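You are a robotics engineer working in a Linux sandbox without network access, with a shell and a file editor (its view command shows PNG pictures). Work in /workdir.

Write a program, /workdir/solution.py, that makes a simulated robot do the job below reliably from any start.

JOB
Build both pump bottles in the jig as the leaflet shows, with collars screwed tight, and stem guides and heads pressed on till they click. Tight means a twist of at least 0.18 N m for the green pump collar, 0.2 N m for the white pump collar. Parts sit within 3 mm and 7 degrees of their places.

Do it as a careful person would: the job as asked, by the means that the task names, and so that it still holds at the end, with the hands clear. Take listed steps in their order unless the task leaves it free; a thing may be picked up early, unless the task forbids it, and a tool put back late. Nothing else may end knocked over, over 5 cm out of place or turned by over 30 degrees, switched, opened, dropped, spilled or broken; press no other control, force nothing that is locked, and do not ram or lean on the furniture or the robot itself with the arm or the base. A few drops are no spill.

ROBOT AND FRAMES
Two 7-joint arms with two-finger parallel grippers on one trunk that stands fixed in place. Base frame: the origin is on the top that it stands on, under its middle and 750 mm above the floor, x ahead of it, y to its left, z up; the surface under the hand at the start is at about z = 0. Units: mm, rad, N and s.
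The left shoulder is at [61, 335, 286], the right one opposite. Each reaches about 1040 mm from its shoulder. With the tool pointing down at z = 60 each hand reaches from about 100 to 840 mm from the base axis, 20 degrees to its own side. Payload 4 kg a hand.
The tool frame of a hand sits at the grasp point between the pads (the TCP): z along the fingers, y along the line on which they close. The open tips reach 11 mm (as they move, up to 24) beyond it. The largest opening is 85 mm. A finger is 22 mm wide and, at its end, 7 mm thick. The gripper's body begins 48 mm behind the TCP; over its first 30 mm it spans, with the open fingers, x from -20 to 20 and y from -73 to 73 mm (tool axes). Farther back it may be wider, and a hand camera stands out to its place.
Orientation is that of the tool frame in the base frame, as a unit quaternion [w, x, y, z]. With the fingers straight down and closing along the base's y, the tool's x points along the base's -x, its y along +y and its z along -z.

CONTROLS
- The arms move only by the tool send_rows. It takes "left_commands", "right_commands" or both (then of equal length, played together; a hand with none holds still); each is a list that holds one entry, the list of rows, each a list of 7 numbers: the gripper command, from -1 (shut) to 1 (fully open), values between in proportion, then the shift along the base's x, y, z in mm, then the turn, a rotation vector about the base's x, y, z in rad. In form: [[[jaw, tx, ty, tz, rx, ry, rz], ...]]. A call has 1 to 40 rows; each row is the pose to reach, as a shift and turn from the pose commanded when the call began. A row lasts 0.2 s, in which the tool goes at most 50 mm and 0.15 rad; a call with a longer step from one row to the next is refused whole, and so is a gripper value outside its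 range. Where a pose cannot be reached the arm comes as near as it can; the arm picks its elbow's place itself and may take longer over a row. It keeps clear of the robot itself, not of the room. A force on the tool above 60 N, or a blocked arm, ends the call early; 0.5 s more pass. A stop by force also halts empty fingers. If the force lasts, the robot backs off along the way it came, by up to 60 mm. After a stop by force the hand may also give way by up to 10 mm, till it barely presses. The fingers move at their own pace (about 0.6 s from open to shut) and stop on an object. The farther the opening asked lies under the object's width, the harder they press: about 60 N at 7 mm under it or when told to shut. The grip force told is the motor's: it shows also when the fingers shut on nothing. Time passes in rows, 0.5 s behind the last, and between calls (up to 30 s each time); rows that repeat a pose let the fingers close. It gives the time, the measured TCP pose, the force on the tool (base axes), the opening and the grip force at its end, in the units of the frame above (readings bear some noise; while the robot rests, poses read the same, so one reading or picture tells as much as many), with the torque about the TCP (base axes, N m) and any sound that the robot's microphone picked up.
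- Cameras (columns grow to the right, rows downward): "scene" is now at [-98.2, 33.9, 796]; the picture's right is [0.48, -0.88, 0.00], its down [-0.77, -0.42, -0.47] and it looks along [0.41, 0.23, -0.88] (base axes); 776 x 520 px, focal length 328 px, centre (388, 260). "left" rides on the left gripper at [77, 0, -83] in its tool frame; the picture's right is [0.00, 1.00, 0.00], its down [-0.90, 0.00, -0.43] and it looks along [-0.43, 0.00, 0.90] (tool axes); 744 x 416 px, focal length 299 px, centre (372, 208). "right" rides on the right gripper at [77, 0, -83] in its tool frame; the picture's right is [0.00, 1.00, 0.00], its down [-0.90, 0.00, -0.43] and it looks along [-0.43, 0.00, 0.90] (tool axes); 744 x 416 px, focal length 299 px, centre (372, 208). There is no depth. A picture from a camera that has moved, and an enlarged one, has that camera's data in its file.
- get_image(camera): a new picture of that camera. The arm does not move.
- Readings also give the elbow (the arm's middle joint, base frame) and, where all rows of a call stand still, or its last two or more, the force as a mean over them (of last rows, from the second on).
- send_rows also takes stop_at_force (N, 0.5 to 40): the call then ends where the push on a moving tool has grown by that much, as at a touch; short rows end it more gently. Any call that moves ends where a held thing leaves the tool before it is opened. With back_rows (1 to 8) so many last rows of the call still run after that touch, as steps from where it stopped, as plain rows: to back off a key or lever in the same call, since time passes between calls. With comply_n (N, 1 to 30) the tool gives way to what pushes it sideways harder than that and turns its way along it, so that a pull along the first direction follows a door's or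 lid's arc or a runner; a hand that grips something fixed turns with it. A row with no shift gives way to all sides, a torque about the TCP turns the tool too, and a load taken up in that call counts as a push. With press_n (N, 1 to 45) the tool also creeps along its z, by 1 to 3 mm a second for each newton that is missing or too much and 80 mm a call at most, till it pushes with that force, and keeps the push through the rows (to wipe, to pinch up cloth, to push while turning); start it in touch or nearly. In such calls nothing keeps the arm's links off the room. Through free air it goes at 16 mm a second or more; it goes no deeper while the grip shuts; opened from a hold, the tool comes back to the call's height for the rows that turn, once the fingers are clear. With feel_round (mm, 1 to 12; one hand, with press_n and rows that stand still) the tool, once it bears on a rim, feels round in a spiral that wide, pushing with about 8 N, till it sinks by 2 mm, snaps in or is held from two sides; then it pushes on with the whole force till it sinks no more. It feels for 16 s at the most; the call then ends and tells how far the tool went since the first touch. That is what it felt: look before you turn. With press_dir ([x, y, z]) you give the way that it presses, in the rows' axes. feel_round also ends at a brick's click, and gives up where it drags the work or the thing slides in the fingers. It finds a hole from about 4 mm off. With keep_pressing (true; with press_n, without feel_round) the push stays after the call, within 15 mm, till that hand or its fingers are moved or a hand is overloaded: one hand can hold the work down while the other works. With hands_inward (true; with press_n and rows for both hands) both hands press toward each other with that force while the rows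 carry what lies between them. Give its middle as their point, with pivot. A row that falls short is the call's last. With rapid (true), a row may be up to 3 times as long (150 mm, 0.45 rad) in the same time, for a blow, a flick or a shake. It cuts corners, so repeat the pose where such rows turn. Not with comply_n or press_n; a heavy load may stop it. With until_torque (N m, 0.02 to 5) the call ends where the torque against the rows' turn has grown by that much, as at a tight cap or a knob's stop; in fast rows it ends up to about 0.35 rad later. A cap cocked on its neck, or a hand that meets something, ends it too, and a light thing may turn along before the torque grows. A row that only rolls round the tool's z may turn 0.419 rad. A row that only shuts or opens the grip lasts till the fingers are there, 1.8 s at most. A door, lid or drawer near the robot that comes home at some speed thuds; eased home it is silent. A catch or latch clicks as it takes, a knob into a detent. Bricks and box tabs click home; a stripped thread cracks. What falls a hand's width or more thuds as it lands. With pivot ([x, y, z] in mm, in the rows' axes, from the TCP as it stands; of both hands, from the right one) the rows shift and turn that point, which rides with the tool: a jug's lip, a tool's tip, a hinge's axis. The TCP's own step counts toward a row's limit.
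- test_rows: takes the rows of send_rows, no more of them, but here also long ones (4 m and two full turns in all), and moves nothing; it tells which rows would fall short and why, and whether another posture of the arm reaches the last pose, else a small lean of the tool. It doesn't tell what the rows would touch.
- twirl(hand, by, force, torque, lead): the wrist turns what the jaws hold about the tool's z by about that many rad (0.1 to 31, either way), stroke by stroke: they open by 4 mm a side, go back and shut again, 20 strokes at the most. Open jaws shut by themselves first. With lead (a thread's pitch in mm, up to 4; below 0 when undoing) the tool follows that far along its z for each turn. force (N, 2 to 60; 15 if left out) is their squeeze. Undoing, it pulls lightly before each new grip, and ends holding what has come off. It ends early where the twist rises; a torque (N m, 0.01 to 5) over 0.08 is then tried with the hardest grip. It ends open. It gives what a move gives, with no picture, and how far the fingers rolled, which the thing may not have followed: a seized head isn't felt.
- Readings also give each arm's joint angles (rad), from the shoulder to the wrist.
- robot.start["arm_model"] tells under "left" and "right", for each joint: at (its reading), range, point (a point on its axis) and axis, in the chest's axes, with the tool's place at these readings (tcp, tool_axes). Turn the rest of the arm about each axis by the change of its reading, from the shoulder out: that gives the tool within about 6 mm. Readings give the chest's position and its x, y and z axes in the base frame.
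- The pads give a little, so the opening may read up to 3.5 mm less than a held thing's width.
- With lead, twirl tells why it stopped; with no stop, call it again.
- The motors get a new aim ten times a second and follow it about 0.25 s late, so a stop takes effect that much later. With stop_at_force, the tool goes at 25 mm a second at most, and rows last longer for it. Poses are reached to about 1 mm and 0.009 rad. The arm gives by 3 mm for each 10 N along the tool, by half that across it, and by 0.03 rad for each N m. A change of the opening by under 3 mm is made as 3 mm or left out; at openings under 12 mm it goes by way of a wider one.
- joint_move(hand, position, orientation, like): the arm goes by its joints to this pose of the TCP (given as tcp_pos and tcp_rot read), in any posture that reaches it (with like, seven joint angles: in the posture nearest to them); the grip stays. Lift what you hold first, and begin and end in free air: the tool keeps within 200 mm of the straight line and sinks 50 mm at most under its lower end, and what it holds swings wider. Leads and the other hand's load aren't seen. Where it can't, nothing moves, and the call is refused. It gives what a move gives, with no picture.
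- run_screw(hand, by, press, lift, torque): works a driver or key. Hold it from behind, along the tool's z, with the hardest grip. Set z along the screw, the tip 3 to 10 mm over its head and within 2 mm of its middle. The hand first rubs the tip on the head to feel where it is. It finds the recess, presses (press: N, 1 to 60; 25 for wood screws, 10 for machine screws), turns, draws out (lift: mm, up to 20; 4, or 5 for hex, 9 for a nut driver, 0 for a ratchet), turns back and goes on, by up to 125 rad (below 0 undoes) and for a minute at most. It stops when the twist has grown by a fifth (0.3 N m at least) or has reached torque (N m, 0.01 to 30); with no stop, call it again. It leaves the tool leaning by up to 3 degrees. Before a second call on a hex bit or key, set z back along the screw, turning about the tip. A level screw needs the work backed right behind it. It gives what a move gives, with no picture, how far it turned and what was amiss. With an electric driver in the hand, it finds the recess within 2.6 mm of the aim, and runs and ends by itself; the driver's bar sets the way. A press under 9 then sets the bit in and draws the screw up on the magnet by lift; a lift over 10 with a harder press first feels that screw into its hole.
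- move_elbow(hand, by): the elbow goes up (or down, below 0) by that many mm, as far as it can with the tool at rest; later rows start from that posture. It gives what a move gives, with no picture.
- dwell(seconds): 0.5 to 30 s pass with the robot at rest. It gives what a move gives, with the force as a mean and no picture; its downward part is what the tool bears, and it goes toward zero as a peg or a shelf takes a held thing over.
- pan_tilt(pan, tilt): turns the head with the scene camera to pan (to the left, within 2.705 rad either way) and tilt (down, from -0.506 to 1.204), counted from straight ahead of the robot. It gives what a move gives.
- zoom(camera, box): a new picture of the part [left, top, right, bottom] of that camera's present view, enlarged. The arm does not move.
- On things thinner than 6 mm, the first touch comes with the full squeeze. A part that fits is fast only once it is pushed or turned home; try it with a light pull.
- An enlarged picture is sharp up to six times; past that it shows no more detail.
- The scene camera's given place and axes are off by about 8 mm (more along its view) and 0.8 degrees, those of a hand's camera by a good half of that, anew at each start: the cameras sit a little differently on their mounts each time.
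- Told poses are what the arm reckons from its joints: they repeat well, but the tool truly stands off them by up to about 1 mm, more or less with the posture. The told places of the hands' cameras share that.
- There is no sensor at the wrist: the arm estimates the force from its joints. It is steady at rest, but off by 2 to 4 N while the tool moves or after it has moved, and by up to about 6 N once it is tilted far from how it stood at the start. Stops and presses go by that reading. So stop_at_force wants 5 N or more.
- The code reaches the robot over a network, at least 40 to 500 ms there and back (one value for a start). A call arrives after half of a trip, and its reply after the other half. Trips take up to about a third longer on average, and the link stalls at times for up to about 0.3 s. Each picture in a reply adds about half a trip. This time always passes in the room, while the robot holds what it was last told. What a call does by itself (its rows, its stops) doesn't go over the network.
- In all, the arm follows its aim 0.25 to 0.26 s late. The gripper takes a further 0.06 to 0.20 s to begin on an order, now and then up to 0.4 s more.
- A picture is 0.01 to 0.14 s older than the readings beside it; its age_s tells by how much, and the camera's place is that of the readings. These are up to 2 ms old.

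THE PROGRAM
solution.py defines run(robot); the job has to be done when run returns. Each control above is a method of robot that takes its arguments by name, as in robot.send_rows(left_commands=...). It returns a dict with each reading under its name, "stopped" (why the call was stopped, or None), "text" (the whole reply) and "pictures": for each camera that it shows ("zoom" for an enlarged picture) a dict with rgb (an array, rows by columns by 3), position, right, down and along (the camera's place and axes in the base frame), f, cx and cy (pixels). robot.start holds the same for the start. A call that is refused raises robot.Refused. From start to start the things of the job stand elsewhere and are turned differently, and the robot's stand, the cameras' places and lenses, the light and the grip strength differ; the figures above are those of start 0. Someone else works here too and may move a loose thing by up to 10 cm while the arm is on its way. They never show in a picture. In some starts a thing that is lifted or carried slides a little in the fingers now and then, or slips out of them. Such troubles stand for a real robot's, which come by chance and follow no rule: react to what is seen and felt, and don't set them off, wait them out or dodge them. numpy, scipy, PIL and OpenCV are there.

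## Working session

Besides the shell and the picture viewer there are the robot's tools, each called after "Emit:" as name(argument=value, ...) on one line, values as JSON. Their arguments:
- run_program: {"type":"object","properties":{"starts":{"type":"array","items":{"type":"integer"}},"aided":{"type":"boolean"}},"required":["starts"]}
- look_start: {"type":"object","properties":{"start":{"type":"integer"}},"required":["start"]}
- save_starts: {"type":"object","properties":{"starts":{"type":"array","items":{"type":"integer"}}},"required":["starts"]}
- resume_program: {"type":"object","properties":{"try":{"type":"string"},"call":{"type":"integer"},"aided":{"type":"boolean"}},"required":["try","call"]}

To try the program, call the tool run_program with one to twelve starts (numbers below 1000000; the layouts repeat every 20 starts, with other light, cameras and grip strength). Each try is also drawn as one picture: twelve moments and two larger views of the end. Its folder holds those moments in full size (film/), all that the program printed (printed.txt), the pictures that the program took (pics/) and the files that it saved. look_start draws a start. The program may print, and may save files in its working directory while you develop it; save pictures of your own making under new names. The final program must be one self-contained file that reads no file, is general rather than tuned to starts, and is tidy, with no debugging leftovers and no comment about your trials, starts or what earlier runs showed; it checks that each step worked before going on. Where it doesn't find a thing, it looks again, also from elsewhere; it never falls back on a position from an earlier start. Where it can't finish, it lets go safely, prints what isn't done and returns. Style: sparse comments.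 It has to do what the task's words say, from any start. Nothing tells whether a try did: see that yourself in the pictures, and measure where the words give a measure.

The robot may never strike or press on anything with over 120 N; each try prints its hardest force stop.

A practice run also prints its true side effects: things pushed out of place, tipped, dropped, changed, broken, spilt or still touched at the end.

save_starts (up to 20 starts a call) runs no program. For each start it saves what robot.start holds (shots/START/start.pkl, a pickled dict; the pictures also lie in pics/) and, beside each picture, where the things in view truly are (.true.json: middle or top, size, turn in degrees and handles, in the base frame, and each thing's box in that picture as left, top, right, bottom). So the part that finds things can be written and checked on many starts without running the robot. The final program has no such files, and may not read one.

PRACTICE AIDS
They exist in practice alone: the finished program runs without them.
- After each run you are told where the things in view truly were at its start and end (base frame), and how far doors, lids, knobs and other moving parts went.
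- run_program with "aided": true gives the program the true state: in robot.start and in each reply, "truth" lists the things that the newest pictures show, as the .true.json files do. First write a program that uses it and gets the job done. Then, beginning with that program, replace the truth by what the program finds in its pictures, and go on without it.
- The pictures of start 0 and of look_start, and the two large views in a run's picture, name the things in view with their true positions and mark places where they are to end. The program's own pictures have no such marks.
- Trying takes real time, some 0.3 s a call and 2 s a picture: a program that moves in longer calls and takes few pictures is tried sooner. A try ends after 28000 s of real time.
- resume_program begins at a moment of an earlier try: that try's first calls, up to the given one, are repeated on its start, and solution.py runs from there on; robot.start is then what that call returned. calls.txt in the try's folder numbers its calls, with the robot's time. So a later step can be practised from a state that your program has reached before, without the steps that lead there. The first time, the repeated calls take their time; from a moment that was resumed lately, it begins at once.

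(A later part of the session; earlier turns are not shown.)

```bash
cd /workdir && wc -l src/*.py && cat mk.sh && cat src/a_geom.py src/b_view.py
```

```text
   215 src/a_geom.py
   165 src/b_view.py
   158 src/c_parts.py
   346 src/d_fit.py
   266 src/e_arm.py
   259 src/f_plan.py
   311 src/g_room.py
   579 src/h_job.py
    35 src/spy.py
  2334 total
# sh mk.sh -> final solution.py ; sh mk.sh dev [extra.py] -> with logging
cd /workdir
python3 - "$@" <<'PY'
import sys,glob
dev=len(sys.argv)>1
files=sorted(glob.glob('src/?_*.py'))+sys.argv[2:]+(['src/spy.py'] if dev else [])
s='\n\n\n'.join(open(f).read().strip('\n') for f in files)+'\n'
if not dev:
    s=''.join(l for l in s.splitlines(True) if not l.rstrip().endswith('#dbg')).replace('Refused as refusal','Refused')
open('solution.py','w').write(s); compile(s,'solution.py','exec'); print(len(s.splitlines()),'lines')
PY
"""Builds both pump bottles in the jig, following the leaflet."""
import copy
from contextlib import suppress
from dataclasses import dataclass
from itertools import islice, product

import cv2
import numpy as np
from scipy import ndimage
from scipy.optimize import least_squares
from scipy.spatial.distance import cdist
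from scipy.spatial.transform import Rotation

UP = np.array([0., 0., 1.])


class Trouble(Exception):
    """A step did not go as planned."""


# ---------------------------------------------------------------- geometry

def vec(*values):
    return np.array(values, float)


def norm(v):
    return np.linalg.norm(v, axis=-1)


def unit(v):
    return v / np.maximum(norm(v), 1e-9)[..., None]


def heading(angle):
    return np.stack([np.cos(angle), np.sin(angle), 0 * np.asarray(angle)], -1)


def turn(rotvec):
    rotvec = np.asarray(rotvec, float)
    return Rotation.from_rotvec(rotvec.reshape(-1, 3)).as_matrix().reshape(rotvec.shape + (3,))


def about(axis, angle):
    return turn(np.asarray(angle, float)[..., None] * np.eye(3)[axis])


def rotvec(R):
    return Rotation.from_matrix(R).as_rotvec()


def swing(a, b):
    """The smallest turn that takes direction a to direction b."""
    cross = np.cross(a, b)
    return turn(unit(cross + 1e-7 * vec(1, 0, 0)) * np.arctan2(norm(cross), (a * b).sum(-1))[..., None])


def lean(axis):
    return np.arccos(np.clip(axis[..., 2], -1, 1))


def wrap(angle):
    return (angle + np.pi) % (2 * np.pi) - np.pi


def grid(*axes):
    return np.stack(np.meshgrid(*axes, indexing='ij'), -1).astype(float)


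def apply(R, v):
    return (R @ v[..., None])[..., 0]


def cheapest(cost, count):
    """Indices of the lowest costs; 99 and more means impossible."""
    order = np.argsort(cost, axis=None)[:count]
    return np.unravel_index(order[cost.flat[order] < 99], cost.shape)


def outside(q):
    return norm(np.maximum(q, 0)) + np.minimum(q.max(-1), 0)


class Box:
    def __init__(self, centre, R, half):
        self.centre, self.R, self.half = centre, R, vec(*half)
        self.size = norm(self.half)

    def distance(self, X):
        return outside(abs((X - self.centre) @ self.R) - self.half)

    def hides(self, eye, X):
        """Whether the box lies between the eye and each point."""
        start, ray = (eye - self.centre) @ self.R, (X - eye) @ self.R + 1e-9
        a, b = (-self.half - start) / ray, (self.half - start) / ray
        return np.maximum(np.minimum(a, b).max(-1), 0) < np.minimum(np.maximum(a, b).min(-1), 1)


class Rod:
    """A cylinder from a to b, grown all round by pad."""

    def __init__(self, a, b, radius, pad=0.):
        self.centre, self.axis, self.half = (a + b) / 2, unit(b - a), norm(b - a) / 2
        self.radius, self.pad = radius, pad
        self.size = np.hypot(self.half, radius) + pad

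    def distance(self, X):
        d = X - self.centre
        along = d @ self.axis
        across = np.sqrt(np.maximum((d * d).sum(-1) - along ** 2, 0))
        return outside(np.stack([across - self.radius, abs(along) - self.half], -1)) - self.pad


def ball(centre, radius):
    return Rod(centre, centre + UP / 1000, 0, radius)


def block(low, high):
    low, high = vec(*low), vec(*high)
    return Box((low + high) / 2, np.eye(3), (high - low) / 2)


def clearance(X, radii, solids, cap=25.):
    """Least distance of each set of spheres (..., n, 3) from the solids."""
    flat, r = X.reshape(-1, 3), np.broadcast_to(radii, X.shape[:-1]).ravel()
    least = np.full(len(flat), cap)
    square = (flat * flat).sum(1)
    for s in solids:
        near = np.flatnonzero(square - 2 * flat @ s.centre + s.centre @ s.centre < (s.size + r + cap) ** 2)
        least[near] = np.minimum(least[near], s.distance(flat[near]) - r[near])
    return least.reshape(X.shape[:-1]).min(-1)


def tightness(room):
    """The cost of passing so near to something; the margins may be used up where there is no other way."""
    return np.maximum(14 - room, 0) / 8 + np.maximum(-room, 0) + 99 * (room < -5)


# ---------------------------------------------------------------- the arms' shape and reach

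UPPER_ARM, FOREARM, HAND = 420.8, 314.4, 309.5
SHOULDER = {'left': vec(60, 330, 285.8), 'right': vec(60, -330, 285.8)}
JOINT_SIGNS = {'left': vec(-1, 1, 1, 1, 1, 1, 1), 'right': vec(1, 1, -1, 1, -1, 1, -1)}
PAD_HALF = 11.


def tip_reach(gap):
    return np.sqrt(57.15 ** 2 - (gap / 2 - 5.85) ** 2) - 32.85


def finger_points(gap):
    face = [(2.5, 0), (7.5, .2), (10, 2)] + [(x, back) for x in (4, PAD_HALF) for back in (8, 18, 28)]
    return np.array([(i * x, j * (gap / 2 + y), tip_reach(gap) - back) for x, back in face
                     for y in ((0, 7, 14) if back > 7 else (0, 3.5, 7)) for i in (-1, 1) for j in (-1, 1)])


def hand_spheres(gap):
    """Centres in the tool frame and radii, margins included."""
    link, knuckle = vec(gap / 2 + 19, tip_reach(gap) - 48), vec(48 + gap / 12, -66 - gap / 5)
    paired = [(0, *link, 20), (0, *(link + knuckle) / 2, 21), (0, *knuckle, 23), (0, 12, -68, 25), (58, 22, -145, 31)]
    single = [(0, 0, -105, 44), (0, 0, -145, 44), (-41, 0, -92, 27), (-41, 0, -112, 27), (77, 0, -94, 30)]
    single += [(0, 0, -z, 50) for z in (190, 230, 270, HAND)]
    rows = np.array(single + paired + [(x, -y, z, r) for x, y, z, r in paired])
    return rows[:, :3], rows[:, 3]


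def arm_spheres(side, elbow, wrist):
    upper = [SHOULDER[side] + f * (elbow - SHOULDER[side]) for f in (.4, .6, .8, 1)]
    lower = [elbow + f * (wrist - elbow) for f in (.25, .5, .75)]
    return np.stack(upper + lower, -2), vec(55, 55, 60, 68, 58, 50, 50)


def forward(side, u):
    """Tool place, tool axes, elbow and wrist for joint angles u."""
    upper = about(2, u[..., 0]) @ about(1, u[..., 1])
    lower = upper @ about(2, u[..., 2]) @ about(1, u[..., 3])
    R = lower @ about(2, u[..., 4]) @ about(1, u[..., 5]) @ about(2, u[..., 6] - np.pi)
    elbow = SHOULDER[side] + UPPER_ARM * upper[..., 2]
    wrist = elbow + FOREARM * lower[..., 2]
    return wrist + HAND * R[..., 2], R, elbow, wrist


def inverse(side, p, R, swivel):
    """Joint angles with the elbow swung to the left by swivel, and the margin to the arm's limits in mm."""
    w = p - HAND * R[..., 2] - SHOULDER[side]
    d = norm(w)
    along = (d * d + UPPER_ARM ** 2 - FOREARM ** 2) / (2 * d)
    out = np.sqrt(np.maximum(UPPER_ARM ** 2 - along ** 2, 1))
    left = unit(np.cross(UP, w))
    e = along[..., None] * unit(w) + out[..., None] * (np.cos(swivel) * np.cross(unit(w), left) + np.sin(swivel) * left)
    back = np.where((unit(e[..., :2]) * unit(w[..., :2])).sum(-1) < -.3, -1, 1)
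    u1, u2 = np.arctan2(back * e[..., 1], back * e[..., 0]), back * lean(unit(e))
    upper = about(2, u1) @ about(1, u2)
    f = unit(apply(upper.swapaxes(-1, -2), w - e))
    u3, u4 = np.arctan2(f[..., 1], f[..., 0]), lean(f)
    M = (upper @ about(2, u3) @ about(1, u4)).swapaxes(-1, -2) @ R @ about(2, np.pi)
    flip = np.where(abs(np.arctan2(M[..., 1, 2], M[..., 0, 2])) > 2.2, -1, 1)
    u5, u6 = np.arctan2(flip * M[..., 1, 2], flip * M[..., 0, 2]), flip * lean(M[..., 2])
    u7 = np.arctan2(flip * M[..., 2, 1], -flip * M[..., 2, 0])
    u = np.stack([u1, u2, u3, u4, u5, u6, u7], -1)
    joints = (vec(2.6, 2.1, 2.6, 9, 2.6, 1.95, 2.9) - abs(u)).min(-1)
    return u, np.minimum.reduce([d - 246, 730 - d, 100 * joints, 100 * (abs(u6) - .2)])


def awkwardness(u):
    """Grows where the arm winds itself up or leans back over its shoulder."""
    return np.maximum(abs(u[..., [0, 2, 4]]) - vec(1.4, .9, 1.3), 0).sum(-1) + 2 * np.maximum(-u[..., 1], 0)


def finger_boxes(p, R, gap):
    """What the fingers hide from their own camera."""
    tip = tip_reach(gap)
    blocks = [((gap / 2 + 3.5, tip - 20), (PAD_HALF + .4, 3.9, 20.4)), ((gap / 2 + 10, tip - 28), (PAD_HALF, 5, 22)),
              ((gap / 2 + 22, tip - 55), (17, 22, 22))]
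    return [Box(p + R @ vec(0, side * y, z), R, half) for (y, z), half in blocks for side in (-1, 1)]


# ---------------------------------------------------------------- pictures

class View:
    """A picture with its camera's corrected place and axes."""

    def __init__(self, picture, cast=np.zeros(3)):
        self.rgb = np.asarray(picture['rgb'])
        self.height, self.width = self.rgb.shape[:2]
        self.f = picture['f']
        self.middle = vec(picture['cx'] - .5, picture['cy'] - .5)
        axes = np.stack([picture['right'], picture['down'], picture['along']], 1)
        self.told = vec(*picture['position']), Rotation.from_matrix(axes).as_matrix()
        self.eye, self.axes = self.told
        self.cast, self.hand, self.screens = cast, None, []

    def correct(self, correction):
        place, axes = self.told
        self.eye, self.axes = place + axes @ correction[:3], axes @ turn(correction[3:] / 100)

    def project(self, X):
        q = (X - self.eye) @ self.axes
        return q[..., :2] / np.maximum(q[..., 2:], 1) * self.f + self.middle

    def scale(self, X):
        """Pixels to the millimetre at X."""
        return self.f / np.maximum((X - self.eye) @ self.axes[:, 2], 1)

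    def rays(self, uv):
        return np.concatenate([(uv - self.middle) / self.f, np.ones(uv.shape[:-1] + (1,))], -1) @ self.axes.T

    def on_plane(self, uv, z):
        ray = self.rays(uv)
        return self.eye + ray * ((z - self.eye[2]) / ray[..., 2:])

    def shows(self, uv, border=3):
        return ((uv > border) & (uv < vec(self.width, self.height) - 1 - border)).all(-1)

    def rectified(self, X):
        return sample(self.rgb, self.project(X)).astype(np.float32)


def sample(image, uv):
    flat = uv.reshape(-1, 2).astype(np.float32)
    count = len(flat)
    flat = np.pad(flat, ((0, -count % 512), (0, 0))).reshape(-1, 512, 2)
    values = cv2.remap(image, flat, None, cv2.INTER_LINEAR, borderMode=cv2.BORDER_REPLICATE)
    return values.reshape(-1, *image.shape[2:])[:count].reshape(uv.shape[:-1] + image.shape[2:])


def tones(rgb):
    """Log brightness, redness and blueness."""
    r, g, b = np.moveaxis(np.log(rgb.astype(np.float32) + 8), -1, 0)
    return np.stack([(r + g + b) / 3, r - g, b - g], -1)


def strongest(values, offsets):
    """Where each row of values peaks, between the samples, and how high; the ends do not count."""
    rows, index = np.arange(len(values)), values[:, 1:-1].argmax(1) + 1
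    a, b, c = (values[rows, index + k] for k in (-1, 0, 1))
    place = index + np.clip(.5 * (a - c) / np.minimum(a - 2 * b + c, -1e-9), -1, 1)
    return np.interp(place, np.arange(len(offsets)), offsets), b * (b >= np.maximum(a, c))


def bright_edge(view, X, toward, reach):
    """Pixels near the points X where the picture turns brighter toward the given side, and which points have one."""
    offsets = np.linspace(-reach, reach, 61)
    bright = view.rectified(X[:, None] + toward[:, None] * offsets[:, None]).sum(-1)
    shift, strength = strongest(ndimage.gaussian_filter1d(bright, 3, axis=1, order=1, mode='nearest'), offsets)
    uv = view.project(X + toward * shift[:, None])
    return uv, view.shows(uv) & (strength > .5 * np.median(strength))


# ---------------------------------------------------------------- the jig and the room round it

JIG_TOP, RING_RADIUS, SOCKET_SPACING = 32., 40., 94.


def find_rings(view, centre, reach, step):
    """Rough centres of the blue and the orange ring, or None."""
    span = np.arange(-reach, reach, step)
    X = grid(centre[0] + span, centre[1] + span, [JIG_TOP])[:, :, 0]
    rgb = view.rectified(X)
    blue = (rgb[..., 2] - rgb[..., 0]) / (rgb.sum(-1) + 30) * view.shows(view.project(X))
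    radius = norm(grid(*[np.arange(-(48 // step), 48 // step + 1) * step] * 2))
    band, round_it = (abs(radius - 36.5) < 3), (abs(radius - 44) < 2.5) | (abs(radius - 29.5) < 2)
    kernel = (band / band.sum() - round_it / round_it.sum()).astype(np.float32)
    response = cv2.filter2D(blue.astype(np.float32), -1, kernel)

    def peaks(r):
        at = np.argwhere((r == ndimage.maximum_filter(r, 7)) & (r > .025))
        return [(r[i, j], X[i, j]) for i, j in at]
    pairs = [(min(a, b), A, B) for a, A in peaks(response) for b, B in peaks(-response)
             if abs(norm(A - B) - SOCKET_SPACING) < 13]
    return np.array(max(pairs, key=lambda pair: pair[0])[1:]) if pairs else None


def ring_edge(view, centre):
    """Pixels on the outer edge of a coloured ring."""
    rays = heading(np.linspace(0, 2 * np.pi, 90, endpoint=False))
    uv, found = bright_edge(view, centre + RING_RADIUS * rays, rays, 5.)
    return uv[found]


def pad_misfit(view, gap):
    """Finds two sharp edges on each fingertip; returns a function that tells how far off the camera sees them."""
    p, R = view.hand
    rows = [(side * (gap / 2 + 1.35), z, side, 0) for side in (-1, 1) for z in np.linspace(8, 34, 12)]
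    rows += [(side * (gap / 2 + y), 37.4, 0, 1) for side in (-1, 1) for y in np.linspace(2.7, 5.7, 10)]
    X = p + np.array([(PAD_HALF, y, tip_reach(gap) - z) for y, z, _, _ in rows]) @ R.T
    toward = np.array([(0, y, z) for _, _, y, z in rows]) @ R.T
    uv, found = bright_edge(view, X, toward, 2.5)

    def misfit(correction):
        view.correct(correction)
        return 8 * ((view.eye - X) * unit(np.cross(view.rays(uv), np.cross(toward, R[:, 0])))).sum(1)[found]
    return misfit


def fit_rings(views, edges, rough, correction=None, more=lambda correction: []):
    """Socket centres from the rings' edges; without a correction given, the camera's is fitted too."""
    blue, orange = rough

    def sockets(x):
        return vec(x[0], x[1], JIG_TOP) + np.outer([.5, -.5], SOCKET_SPACING * heading(x[2]))

    def misfit(x):
        parts = [[4 * (x[3] - RING_RADIUS)]]
        if correction is None:
            parts += [x[4:] / vec(8, 8, 12, 1, 1, 1), more(x[4:])]
        for view, rings in zip(views, edges):
            view.correct(x[4:] if correction is None else correction)
            parts += [norm(view.on_plane(uv, JIG_TOP) - c) - x[3] for uv, c in zip(rings, sockets(x))]
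        return np.concatenate(parts)
    x = np.r_[(blue + orange)[:2] / 2, np.arctan2(*(blue - orange)[1::-1]), RING_RADIUS, np.zeros(6 * (correction is None))]
    for scale in (2., .5):
        x = least_squares(misfit, x, loss='soft_l1', f_scale=scale).x
    return sockets(x), x[4:], np.median(abs(misfit(x)))


def best_border(view, score, origins, directions, length):
    """Of the given lines on the table, the one across which score rises most (toward the line's left)."""
    along = np.linspace(*length, 60)[:, None]
    best = -np.inf, None, None
    for direction in directions:
        left = np.cross(UP, direction)
        line = origins[:, None, None] + (along * direction)[:, None] + vec(-11, -5, 5, 11)[:, None] * left
        values = score(tones(view.rectified(line)))
        rise = np.maximum(values[..., 2:].min(-1) - values[..., :2].max(-1), 0).mean(1)
        rise = ndimage.gaussian_filter1d(rise, 1.5)
        best = max(best, (rise.max(), origins[rise.argmax()], left), key=lambda b: b[0])
    return best


def room_borders(view, jig):
    """The foot lines of the wall and of the leaflet, each as a point and the way into it."""
    def not_wood(t):
        return 1 - np.clip((t[..., 1] - t[..., 2] - .3) / .2, 0, 1)
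    foot = vec(jig[0], jig[1], 0)
    wall = best_border(view, not_wood, foot + np.outer(np.arange(250, 600, 2), [0, 1, 0]),
                       heading(np.radians(np.arange(-4, 5))), (100, 480))
    leaflet = best_border(view, lambda t: not_wood(t) * (t[..., 0] > 4.2), foot + np.outer(np.arange(150, 450, 2), [1, 0, 0]),
                          heading(np.radians(np.arange(-110, -69, 2))), (-90, 230))
    return wall, leaflet
```

```bash
cd /workdir && cat src/c_parts.py src/d_fit.py
```

```text
# ---------------------------------------------------------------- the parts

CIRCLE = heading(np.linspace(0, 2 * np.pi, 48, endpoint=False))


def lathe(*profile):
    """Points of a convex solid of revolution, from pairs of height and radius."""
    return np.concatenate([r * CIRCLE + z * UP for z, r in profile])


@dataclass
class Hold:
    """Where the fingers go on a part; heights count from the end that is away from the hand."""
    width: float
    levels: tuple       # how far down the fingers may come, the best first
    top: float          # how far up the part has that width
    slants: tuple       # of the hand against the part's axis


@dataclass(eq=False)
class Kind:
    """A shape in its own frame: the origin at its foot, z along its axis, x along a spout."""
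    name: str
    pieces: list        # convex, for its outline
    rods: list          # from, to and radius, for keeping clear of it
    hold: Hold          # from the top, for putting it in
    entry: float        # its foot's height over the table where it may first touch the pump,
    rest: float         # where it is put down
    seat: float         # and where it ends
    heels: tuple = ()   # holds from the foot, for turning it over
    mouth: float = 0.   # the radii of its openings, at the top and at the foot
    cavity: float = 0.
    poses: tuple = ()   # which way is up when it has fallen over

    def __post_init__(self):
        self.height, self.width = max(piece[:, 2].max() for piece in self.pieces), self.hold and self.hold.width


SPOUT = np.array([(x, side * y, z) for x, y, low, high in ((8, 8.3, 18.5, 21), (17, 5.3, 18, 21.5), (36.8, 2.5, 17.2, 20))
                  for side in (-1, 1) for z in (low, high)])
SPHERE = [(4.4 - 4.4 * np.cos(a), 4.4 * np.sin(a)) for a in np.linspace(.2, np.pi - .2, 9)]
SQUARE, ANY = (0, .2), (0, .25, .5, .8, 1.08, 1.32, 1.57)
SIDE = vec(1, 0, 0)
BELLY = Hold(58, (55, 70), 119, ANY)

BOTTLE = Kind('bottle', [lathe((0, 26), (3, 29), (88, 29), (95, 26.5), (100, 21), (104, 12)), lathe((104, 12), (122, 12))],
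              [(0, 94, 29), (94, 103, 24), (103, 122, 12)], Hold(24, (106.5, 110), 122, ANY[:5]), 36, 8, 8,
              heels=(BELLY,), mouth=12, poses=(SIDE,))
CHAMBER = Kind('chamber', [lathe((0, 3), (57, 3)), lathe((57, 4.2), (62.5, 4.2)), lathe((62.5, 4.2), (72, 9.8), (126, 9.8)),
                           lathe((113, 12), (116, 12))], [(0, 62, 4), (62, 126, 9.8), (113, 116, 12)],
               Hold(19.6, (117.5,), 126, ANY[:5]), 70, 17, 17,
               heels=(Hold(19.6, (28, 20), 54, ANY), Hold(6, (76, 96), 126, ANY[4:])), mouth=8.2, poses=(vec(1, 0, .04),))
BALL = Kind('ball', [lathe(*SPHERE)], [(0, 8.8, 4.4)], Hold(8.8, (2,), 8.8, (0, .3, .6)), 146, 84.6, 84.6)
SPRING = Kind('spring', [lathe((.5, 6.8), (29.5, 6.8))], [(0, 30, 6.8)], Hold(13.6, (15, 18, 12, 8.5), 30, ANY), 146, 90, 90,
              poses=(SIDE,))
PISTON = Kind('piston', [lathe((0, 4), (45, 4)), lathe((6, 7.8), (16.5, 7.8)), lathe((45, 3.2), (54, 3.2))],
              [(0, 54, 4), (6, 16.5, 7.8)], Hold(8, (31.5, 35, 26, 20), 45, ANY), 145, 114, 114,
              heels=(Hold(15.6, (32, 36), 48, ANY),), mouth=2, poses=(vec(1, 0, -.12),))
COLLAR = Kind('collar', [lathe((0, 14.65), (17, 14.65), (18.5, 13.5))], [(0, 18.5, 14.6)],
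              Hold(29.1, (6, 9.5), 17, SQUARE), 146, 121, 114.5,
              heels=(Hold(29.1, (10.5,), 18.5, ANY),), mouth=10.3, cavity=13, poses=(SIDE, -UP))
GUIDE = Kind('guide', [lathe((0, 11.8), (11, 11.8), (12, 10.9))], [(0, 12, 11.8)], Hold(23.6, (4, 6), 11.5, SQUARE), 171, 135, 134,
             heels=(Hold(23.6, (6,), 12, ANY),), mouth=4.4, cavity=10, poses=(SIDE, -UP))
HEAD = Kind('head', [lathe((0, 5.4), (8.5, 5.4)), lathe((8.5, 10.8), (18, 10.8)), lathe((18.4, 12.2), (21, 11.1), (22, 6)),
                     SPOUT[:8], SPOUT[4:]], [(0, 8.5, 5.4), (8.5, 22, 12)], Hold(24, (11, 14.5), 21, SQUARE), 171, 166, 159.5,
            heels=(Hold(10.8, (15,), 22, ANY),), cavity=3.1, poses=(vec(-.26, .95, .16), vec(-.26, -.95, .16), -UP))
SOCKET = Kind('socket', [lathe((0, RING_RADIUS))], [], None, 0, JIG_TOP, JIG_TOP)
ORDER = BOTTLE, CHAMBER, BALL, SPRING, PISTON, COLLAR, GUIDE, HEAD
RACK_TOP, CHAMBER_BARE, NECK, MOUTH = 128., 113., 130., 143.
BOARD_TOP, BALL_FOOT, HEAD_FOOT, CHAMBER_FOOT = 6., 13.1, 12., 15.


class Part:
    """A part, or a guess at one; its outline counts only from the height bare upward."""

    def __init__(self, kind, colour, foot=np.zeros(3), R=np.eye(3), bare=0.):
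        self.kind, self.colour, self.foot, self.R, self.bare = kind, colour, foot, R, bare
        self.score = 0.

    def __str__(self):
        return f'{self.colour} {self.kind.name}' if self.colour in ('blue', 'brown', 'green', 'white') else self.kind.name

    def at(self, height):
        return self.foot + height * self.R[:, 2]

    def middle(self):
        return self.at((self.kind.height + self.bare) / 2)

    def points(self):
        P = np.concatenate(self.kind.pieces)
        return self.foot + P[P[:, 2] >= self.bare] @ self.R.T

    def lowest(self):
        return self.foot[2] + (np.concatenate(self.kind.pieces) @ self.R[2]).min()

    def solids(self):
        rods = [Rod(self.at(low), self.at(high), r) for low, high, r in self.kind.rods]
        if self.kind is HEAD:
            rods.append(Rod(self.at(19), self.at(18) + 37 * self.R[:, 0], 4.5))
        return rods

    def spheres(self):
        rows = [(*self.at(h), r + 2) for low, high, r in self.kind.rods for h in np.linspace(low + r / 2, high, 2 + int((high - low) / 25))]
        rows = np.array(rows + [(*self.at(19) + 28 * self.R[:, 0], 11)] * (self.kind is HEAD))
        return rows[:, :3], rows[:, 3]

    def carried(self, p, R):
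        """A copy, taken from the frame at p with axes R into the outer one."""
        return Part(self.kind, self.colour, p + R @ self.foot, R @ self.R)

    def flipped(self):
        return Part(self.kind, self.colour, self.at(self.kind.height), self.R @ about(0, np.pi))

    def settlings(self):
        """The turns that would bring it to each of the attitudes in which it rests on a level."""
        roll = np.eye(3) if self.kind is HEAD else about(2, np.arctan2(self.R[2, 1], self.R[2, 0]))
        return rotvec(swing(unit(np.array([UP, *self.kind.poses])) @ (self.R @ roll).T, UP))

    def screens(self):
        """Boxes that stand for it where it hides something."""
        boxes = [Box(self.at((low + high) / 2), self.R, (.9 * r, .9 * r, (high - low) / 2)) for low, high, r in self.kind.rods]
        return boxes + ([Box(self.at(19) + 23 * self.R[:, 0], self.R, (14, 6, 3))] if self.kind is HEAD else [])

    def outline(self, view, screens=()):
        """Points on its visible outline, their pixels, outward normals, and which of them rim an opening."""
        clouds = [self.foot + piece @ self.R.T for piece in self.kind.pieces]
        above = (view.eye - self.foot) @ self.R[:, 2]
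        if self.kind.mouth and above > self.kind.height + 30:
            clouds.append(self.at(self.kind.height) + self.kind.mouth * CIRCLE @ self.R.T)
        elif self.kind.cavity and above < -30:
            clouds.append(self.foot + self.kind.cavity * CIRCLE @ self.R.T)
        hulls = []
        for X in clouds:
            uv = view.project(X)
            order = cv2.convexHull(uv.astype(np.float32), returnPoints=False)[:, 0]
            order = np.r_[order, order[0]]
            step = np.diff(uv[order], axis=0)
            hulls.append((X[order], uv[order], unit(step[:, ::-1] * vec(1, -1)), np.r_[0, np.cumsum(norm(step))]))
        scale, rows = view.scale(self.middle()), []
        spacing = scale * (1 + (self.kind.height - self.bare) / 50)
        for k, (X, uv, normals, run) in enumerate(hulls):
            at = np.arange(spacing / 2, run[-1], spacing)
            edge = np.searchsorted(run, at) - 1
            share = ((at - run[edge]) / np.diff(run)[edge])[:, None]
            points = X[edge] + share * (X[edge + 1] - X[edge])
            pixels, inner = view.project(points), k == len(self.kind.pieces)
            keep = (points - self.foot) @ self.R[:, 2] >= self.bare - .1
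            for j, (_, corners, outward, _) in enumerate(hulls[:len(self.kind.pieces)]):
                if j != k and not inner:
                    keep &= (pixels @ outward.T - (corners[:-1] * outward).sum(1)).max(1) > .4 * scale
            rows.append((points[keep], pixels[keep], normals[edge][keep], np.full(keep.sum(), inner)))
        X, uv, n, inner = (np.concatenate(column) for column in zip(*rows))
        keep = view.shows(uv, 1.5 * scale)
        beside = X + .7 * n @ view.axes[:, :2].T
        for screen in (*view.screens, *screens):
            if norm(np.cross(screen.centre - view.eye, unit(self.middle() - view.eye))) < screen.size + self.kind.height / 2 + 30:
                keep &= ~screen.hides(view.eye, beside)
        return X[keep], uv[keep], n[keep], inner[keep]
# ---------------------------------------------------------------- matching parts to pictures

def ramp(values, zero, one):
    return np.clip((values - zero) / (one - zero), 0, 1)


def blurred(image, sigma):
    return cv2.GaussianBlur(image, (0, 0), max(sigma, .6))


def closed(image, reach):
    return cv2.morphologyEx(image, cv2.MORPH_CLOSE, np.ones((2 * int(reach) + 1,) * 2, np.uint8))


def develop(view, X, usual):
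    """Adds a view's tones, and maps of how well each pixel suits each colour of part near X; usual is the board's warmth."""
    scale = min(view.scale(X), 30)
    view.tones = (tones(blurred(view.rgb.astype(np.float32), .1 * scale)) - view.cast).astype(np.float32)
    bright, red, blue = np.moveaxis(blurred(view.tones, .4 * scale), -1, 0)
    warm = red - blue
    green = ramp(-red - blue, .03, .11) * ramp(warm, .1, -.1)
    board = warm[(warm > usual - .09) & (warm < -.17) & (green < .1)]
    board = min(np.median(board) if board.size > warm.size / 20 else usual, -.24)
    light = view.tones[..., 0]
    ripple = blurred(abs(light - cv2.medianBlur(np.uint8(light * 40), 2 * int(1.5 * scale + .5) + 1) / np.float32(40)), 1.2 * scale)

    def paler(than, by):
        return ramp(warm, than, than + by) * ramp(warm, .35, .15) * (1 - green)
    coolest = min(board, usual + .03)
    white = paler(coolest + .04, .06)
    white = np.maximum(white, closed(white, 7 * scale) * paler(coolest + .02, .04))
    steel = closed(paler(board - .03, .06), 1.8 * scale) * ramp(ripple, .016, .032)
    wood = np.median(bright[warm > .4]) if (warm > .4).any() else 0
    view.maps = {'green': green, 'white': white, 'cream': paler(board + .04, .06), 'steel': steel,
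                 'blue': ramp(warm - usual, -.02, -.14), 'brown': ramp(warm, -.1, .1) * ramp(bright - wood, .1, .4),
                 'not wood': ramp(warm, .35, .05)}
    return view


def find_edges(view, part, uv, normals, inner, reach, fine):
    """How far outward of each outline pixel the picture's edge lies (mm), and how plain it is (0 to 1)."""
    scale = view.scale(part.middle())
    blur = max(.8 / scale, reach / 7) if fine else max(reach / 5, 1 / scale)
    step = blur / 1.5
    offsets = np.arange(-round(reach / step) - 3, round(reach / step) + 4) * step
    line = uv[:, None] + normals[:, None] * scale * offsets[:, None]
    slope = 3.8 * ndimage.gaussian_filter1d(sample(view.tones if fine else view.maps[part.colour], line), 1.5, 1, 1, mode='nearest')
    response = np.tanh(norm(slope * vec(1, 3, 3)) / .6) if fine else -slope * ~inner[:, None]
    shift, _ = strongest(response * np.exp(-.7 * (offsets / reach) ** 2), offsets)
    at = np.clip(np.round((shift - offsets[0]) / step).astype(int), 0, len(offsets) - 1)
    return shift, ramp(response[np.arange(len(uv)), at], .1, .6)


def moved(part, change):
    """A copy shifted by change[:3] and turned about its middle by change[3:]."""
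    new, R, middle = copy.copy(part), turn(change[3:]), part.middle()
    new.foot, new.R = middle + change[:3] + R @ (part.foot - middle), R @ part.R
    return new


def difference(part, other):
    """The change that takes other to part; a roll about a round part's axis does not count."""
    R = part.R @ other.R.T if part.kind is HEAD else swing(other.R[:, 2], part.R[:, 2])
    return np.r_[part.middle() - other.middle(), rotvec(R)]


def leeway(shift, tilt, roll=None, axes=np.eye(3)):
    """The stiffness that holds a fit near a guess which may be off by these spreads along and about the axes."""
    spread = np.r_[np.broadcast_to(shift, 3), np.broadcast_to(tilt, 2), roll or np.max(tilt)]
    frame = np.kron(np.eye(2), axes)
    return frame @ np.diag(spread ** -2.) @ frame.T


FREE = leeway(30, 2.)
COARSE, FINE = (6, 6, 4, 4, 3, 2.5, 2), (1.5, 1.2, 1, .8, .8)


def fit(guess, views, screens=(), stiffness=FREE, coarse=COARSE, fine=FINE):
    """Moves a guess till its outline lies on the edges in the views."""
    part = guess
    if guess.kind is SPRING and coarse:
        coarse, fine = (*coarse, 2, 2, 2), ()
    if guess.kind is BOTTLE:
        coarse, fine = (), (*(1.5 * reach for reach in coarse), *fine)
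    for k, reach in enumerate((*coarse, *fine)):
        A, b = stiffness + leeway(2 * reach, .1 * reach), -stiffness @ difference(part, guess)
        for view in views:
            X, uv, normals, inner = part.outline(view, screens)
            if len(X) < 5:
                continue
            shift, weight = find_edges(view, part, uv, normals, inner, reach, k >= len(coarse))
            weight = weight / (1 + (2 * shift / reach) ** 2) * (8 / reach) ** 2 / 10
            across = np.c_[normals, -(normals * (uv - view.middle)).sum(1) / view.f] @ view.axes.T
            J = np.c_[across, np.cross(X - part.middle(), across)]
            A, b = A + (J.T * weight) @ J, b + J.T @ (weight * shift)
        part = moved(part, np.linalg.solve(A, b))
        if part.kind is not HEAD:
            part.R = swing(guess.R[:, 2], part.R[:, 2]) @ guess.R
    return part


def edge_scores(parts, views, screens, changes):
    """For many small changes of the parts' poses at once, how well their outlines lie on edges (0 to 1)."""
    total, count = 0, 1e-9
    for view in views:
        scale = view.scale(parts[0].middle())
        smooth = blurred(view.tones, .2 * scale)
        for part in parts:
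            X, _, normals, _ = part.outline(view, screens)
            if len(X):
                uv = view.project(part.middle() + changes[:, None, :3] + (X - part.middle()) @ turn(changes[:, 3:]).swapaxes(1, 2))
                step = normals * max(.4 * scale, 1)
                contrast = norm((sample(smooth, uv + step) - sample(smooth, uv - step)) * vec(1, 3, 3))
                total, count = total + np.tanh(contrast / .3).sum(1), count + len(X)
    return total / count + np.zeros(len(changes))


def level_shift(parts, views, screens, reach, doubt=.001):
    """The level shift that lays the parts' outlines best on edges, and how well they lie there."""
    shift = np.zeros(6)
    for span in (np.arange(-reach, reach + .1, .4), np.linspace(-.4, .4, 9)):
        changes = shift + grid(span, span, *[[0]] * 4).reshape(-1, 6)
        scores = edge_scores(parts, views, screens, changes)
        shift = changes[np.argmax(scores - doubt * norm(changes) ** 2)]
    return shift[:3], scores.max()


def relocated(part, views, screens):
    """Where a part in a pump is seen to be, and how well its outline lies there."""
    ways = np.zeros((1, 6))
    if part.kind is HEAD:
        ways = np.outer(np.arange(-8, 9), vec(0, 0, 0, 0, 0, .04))
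    span = np.arange(-3, 3.1, .5)
    changes = (grid(span, span, np.arange(-3, 6.1, 1.), *[[0]] * 3).reshape(-1, 1, 6) + ways).reshape(-1, 6)
    scores = edge_scores([part], views, screens, changes)
    best = changes[np.argmax(scores - .006 * norm(changes))]
    return fit(moved(part, best), views, screens, leeway(1, .02, .05), ()), scores.max()


def glint(kind, view, axis):
    """How bright a chamber's dark floor is where a ball or a spring would cover it, against the wall round it."""
    def rings(*radii):
        return view.rectified(vec(*axis, SPRING.seat) + np.multiply.outer(radii, CIRCLE)).mean()
    return (rings(3.2, 3.6, 4) if kind is BALL else rings(5.7, 6.1, 6.5, 6.9, 7.3)) / rings(9, 9.5)


def in_hand(expected, view):
    """Where a held part is; it can only have slid or turned along the pads."""
    if expected.kind is SPRING:     # its coils give edges wherever it is
        return expected
    R = view.hand[1]
    x, z, pitch = grid(np.arange(-3, 3.1, .5), np.arange(-8, 8.1, .5), np.arange(-10, 11) * .03 * (expected.kind is not BALL)).reshape(-1, 3).T
    changes = np.c_[np.outer(x, R[:, 0]) + np.outer(z, R[:, 2]), np.outer(pitch, R[:, 1])]
    scores = edge_scores([expected], [view], (), changes)
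    best = np.argmax(scores - .012 * abs(x) - .008 * abs(z) - .25 * abs(pitch))
    slid = scores[best] > scores[(abs(x) < 1.1) & (abs(z) < 1.1) & (abs(pitch) < .04)].max() + .08
    guess = moved(expected, changes[best] * slid)
    part = fit(guess, [view], (), leeway(vec(1, .4, 1.5) if slid else vec(.3, .3, .3), vec(.004, .04 if slid else .006), .02, R), (), (1.5, 1, .8, .8))
    note('   in hand', slid, np.r_[x[best], z[best], pitch[best]], round(scores[best], 2), difference(part, expected) @ np.kron(np.eye(2), R))  #dbg
    return part


def support(part, views, screens=()):
    """For each view, how well the part's colour fills its outline and ends there, and how many points tell."""
    scores, counts = [], []
    for view in views:
        X, uv, normals, inner = part.outline(view, screens)
        uv, out = uv[~inner], normals[~inner] * view.scale(part.middle())
        values = sample(view.maps[part.colour], uv[:, None] + out[:, None] * vec(-2.5, -1.2, 1.3, 2.5)[:, None]) if len(uv) else np.zeros((1, 4))
        scores.append(np.maximum(values[:, :2].mean(1) - values[:, 2:].mean(1), 0).mean())
        counts.append(len(uv))
    return vec(*scores), vec(*counts)


def sharpness(part, views, screens=()):
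    """For each view, the share of the outline that lies on an edge."""
    shares = []
    for view in views:
        X, uv, normals, inner = part.outline(view, screens)
        shift, weight = find_edges(view, part, uv, normals, inner, 1.5, True) if len(uv) else (np.zeros(1), np.zeros(1))
        shares.append((weight * ramp(abs(shift), 1, .4)).mean())
    return vec(*shares)


def upside_down(part, view):
    """Whether a standing collar or guide, seen at a slant, shows the opening that belongs to its other end."""
    kind, upright = part.kind, part.R[2, 2] > 0
    centre = part.at(kind.height * upright)

    def step(radius):
        within, without = (sample(view.tones, view.project(centre + r * CIRCLE)) for r in (radius - .55, radius + .55))
        return norm((without - within) * vec(1, 3, 3))
    narrow = np.mean(step(kind.mouth) > step(kind.cavity - .2))
    telling = abs(part.R[2, 2]) > .98 and .26 < lean(unit(view.eye - centre)) < 1
    note('   opening', upright, round(narrow, 2), telling)  #dbg
    return telling and (narrow < .4 if upright else narrow > .65)


def sparkle(view, X):
    """How much brighter than round it the picture gets within a ball's breadth of each point."""
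    uv, scale = view.project(X)[..., None, :], view.scale(X)[..., None, None]
    disc = np.concatenate([radius * CIRCLE[::step] for radius, step in ((.6, 12), (1.4, 6), (2.1, 4), (2.8, 3))])
    within, round_it = (sample(view.tones[..., 0], uv + scale * offsets[:, :2]) for offsets in (disc, 6.8 * CIRCLE[::3]))
    return within.max(-1) - np.sort(round_it, -1)[..., -4]


def rating(part, views, screens=()):
    """From 0 to 1, how well the views bear a part out."""
    scores, counts = support(part, views, screens)
    if part.kind is BALL:
        scores = ramp(vec(*[sparkle(view, part.middle()) for view in views]), .05, .55)
    elif part.kind is BOTTLE:
        X = part.middle() + .6 * (part.points() - part.middle())
        scores = ramp(vec(*[sample(view.maps[part.colour], view.project(X)).mean() for view in views]), 0, .3)
        scores = (scores * sharpness(part, views, screens)) ** .65
    elif part.kind is not SPRING:
        scores = np.sqrt(scores * sharpness(part, views, screens))
    weights = ramp(counts / max(counts.max(), 1 if part.kind is BALL else 30), .15, .6)
    return scores @ weights / max(weights.sum(), min(len(views), 2))


# ---------------------------------------------------------------- searching a space for parts

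VOXEL = 2.


def hull(views, colour, X):
    """How far the views agree that each point has the colour."""
    values = []
    for view in views:
        uv = view.project(X)
        values.append(np.where(view.shows(uv), sample(view.maps[colour], uv), np.float32(2)))
    values = np.sort(values, 0)
    return np.where(values[1] < 2, (values[0] + values[1]) / 2, 0)


def attitudes(kind, steepest):
    rings = [(0, 1), (.4, 6), (.8, 12), (1.2, 16), (1.57, 16), (2.2, 8), (3.1, 1)]
    axes = np.array([heading(2 * np.pi * k / count) * np.sin(slant) + UP * np.cos(slant)
                     for slant, count in rings if slant <= steepest for k in range(count)])
    rolls = about(2, ALL_ROUND if kind is HEAD else [0])
    return (swing(UP, axes)[:, None] @ rolls).reshape(-1, 3, 3)


def toppled(kind):
    """The attitudes in which a part lies when it has fallen over."""
    return (about(2, np.arange(32) * np.pi / 16)[:, None] @ swing(unit(np.array(kind.poses)), UP)).reshape(-1, 3, 3)


def stencil(model):
    """Points in a part and points just round it, from its middle, and their weights."""
    X = model.middle() + np.random.default_rng(0).uniform(-1, 1, (60000, 3)) * max(model.kind.height - model.bare, 64) * .65
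    X, hollow = X[X[:, 2] > model.bare], model.kind.mouth * (model.kind is COLLAR)
    depth = clearance(X[:, None], 0, model.solids())
    within, round_it = X[(depth < -.5) & (norm(X[:, :2]) > hollow)][:40], X[(depth > 2.5) & (depth < 5.5)][:60]
    return np.r_[within, round_it] - model.middle(), np.r_[np.ones(len(within)) / len(within), -np.ones(len(round_it)) / len(round_it)]


def candidates(model, volume, low, turns, count):
    """The poses at which a part's shape best suits a volume of its colour, well apart from each other."""
    points, weights = stencil(model)
    border = int(norm(points).max() / VOXEL) + 2
    padded = np.pad(volume, border).astype(np.float32)
    strides = np.array(padded.strides) // padded.itemsize
    places = 2 * np.argwhere(ndimage.maximum_filter(volume, 11 if model.kind is COLLAR else 3)[::2, ::2, ::2] > .45)
    if not len(places):
        return
    at = (places + border) @ strides
    scores = np.array([padded.ravel()[at[:, None] + np.round(points @ R.T / VOXEL).astype(int) @ strides] @ weights for R in turns])
    for _ in range(count):
        k, i = np.unravel_index(scores.argmax(), scores.shape)
        if scores[k, i] < .15:
            return
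        yield Part(model.kind, model.colour, low + VOXEL * places[i] - turns[k] @ model.middle(), turns[k], model.bare)
        pointer = turns[:, :, 0 if model.kind is HEAD else 2]
        alike = pointer @ pointer[k] > (-2 if model.kind is SPRING else .5)
        scores[np.ix_(alike, norm(places - places[i]) * VOXEL < max(13, model.kind.width * .8))] = 0


def at_rest(part, views, screens):
    """The poses near a fitted part's in which it would stand or lie exactly on a level."""
    levels = vec(0, BOARD_TOP, JIG_TOP, *{HEAD: [HEAD_FOOT], CHAMBER: [CHAMBER_FOOT]}.get(part.kind, []))
    for settling in part.settlings():
        if norm(settling) < .6:
            guess = fit(moved(part, np.r_[0, 0, 0, settling]), views, screens, leeway(3, .002, .3), coarse=(2,))
            for rise in levels - guess.lowest():
                if abs(rise) < (8 if part.kind is BOTTLE else 5):
                    yield fit(moved(guess, vec(0, 0, rise, 0, 0, 0)), views, screens, leeway(vec(3, 3, .02), .001, .3), coarse=(2,))


def refined(part, views, screens):
    """A closer fit of a part whose height and tilt are known fairly well."""
    exact = norm(part.settlings()).min() < .01
    stiffness = leeway(vec(4, 4, .02 if exact else 1), .001 if exact else .06, .15)
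    if part.kind is SPRING:
        return fit(part, views, screens, stiffness)
    return fit(moved(part, np.r_[level_shift([part], views, screens, 5)[0], 0, 0, 0]), views, screens, stiffness, ())


def overlap(part, other):
    return clearance(np.array([part.at(h) for h in np.linspace(part.bare, part.kind.height, 7)[1:-1]]), 0, other.solids()) < 2


def search(wanted, views, low, high, solids, screens, tumbled):
    """Yields what might be the wanted parts (models at the origin) in a box of space, each with a score."""
    X = grid(*[np.arange(a, b, VOXEL) for a, b in zip(low, high)]).astype(np.float32)
    volumes = {}
    for model in {str(model): model for model in wanted}.values():
        if model.colour not in volumes:
            volume = volumes[model.colour] = hull(views, model.colour, X)
            volume[volume > 0] *= clearance(X[volume > 0][:, None], 0, solids, 4) > 1.5
        kind, volume, whole = model.kind, volumes[model.colour], Part(model.kind, model.colour)
        guesses = [*candidates(model, volume, low, attitudes(kind, 0), 6)]
        if tumbled or kind in (SPRING, PISTON):
            guesses += candidates(whole, volume, low, attitudes(kind, 3.2 if tumbled else 1.6), 8)
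        if kind is BOTTLE or (kind in (COLLAR, GUIDE, HEAD) and not tumbled):
            tilt = .18 if kind is BOTTLE else .4
            guesses += [moved(guess, np.r_[0, 0, 0, tilt * way]) for guess in guesses[:2] for way in CIRCLE[::8]]
        lying = [fit(guess, views, screens, leeway(30, .01, 2.)) for guess in candidates(whole, volume, low, toppled(kind), 6 * tumbled)]
        free = [fit(guess, views, screens) for guess in guesses + lying]
        for part in free + [pose for part in free + lying for pose in at_rest(part, views, screens)]:
            part.score = rating(part, views, screens) - (part in free) * (.07 + .1 * (norm(part.settlings()).min() < .15))
            yield part


def specks(view, X):
    """A map of the bright spots that stand alone and are too short to be a line, for balls near X."""
    scale = view.scale(X)
    light, half = tones(blurred(view.rgb.astype(np.float32), .15 * scale))[..., 0], int(7 * scale)
    lines = [cv2.line(np.zeros((2 * half + 1,) * 2, np.uint8), *np.int32(np.round(half + np.outer([-half, half], way[:2]))).tolist(), 1)
             for way in CIRCLE[:24:2]]
    spots = light - np.max([cv2.morphologyEx(light, cv2.MORPH_OPEN, line | line[::-1, ::-1]) for line in lines], 0)
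    radius = norm(grid(*[np.arange(-int(10 * scale), int(10 * scale) + 1) / scale] * 2))
    disc, ring = radius < 3.2, (radius > 6) & (radius < 10)
    return cv2.filter2D(np.minimum(spots, .5), -1, np.float32(disc / disc.sum() - 2.5 * ring / ring.sum()))


def ball_scores(views, X, screens):
    """How plainly each point shows a speck in the two views that show it least."""
    values = []
    for view in views:
        uv = view.project(X)
        shown = view.shows(uv, 12) & ~np.any([screen.hides(view.eye, X) for screen in (*view.screens, *screens)], 0)
        values.append(np.where(shown, sample(specks(view, X.mean(0)), uv), 9))
    values = np.sort(values, 0)
    return np.where(values[1] < 9, np.minimum((values[0] + values[1]) / 2, 2 * values[0] + .02), 0)
```

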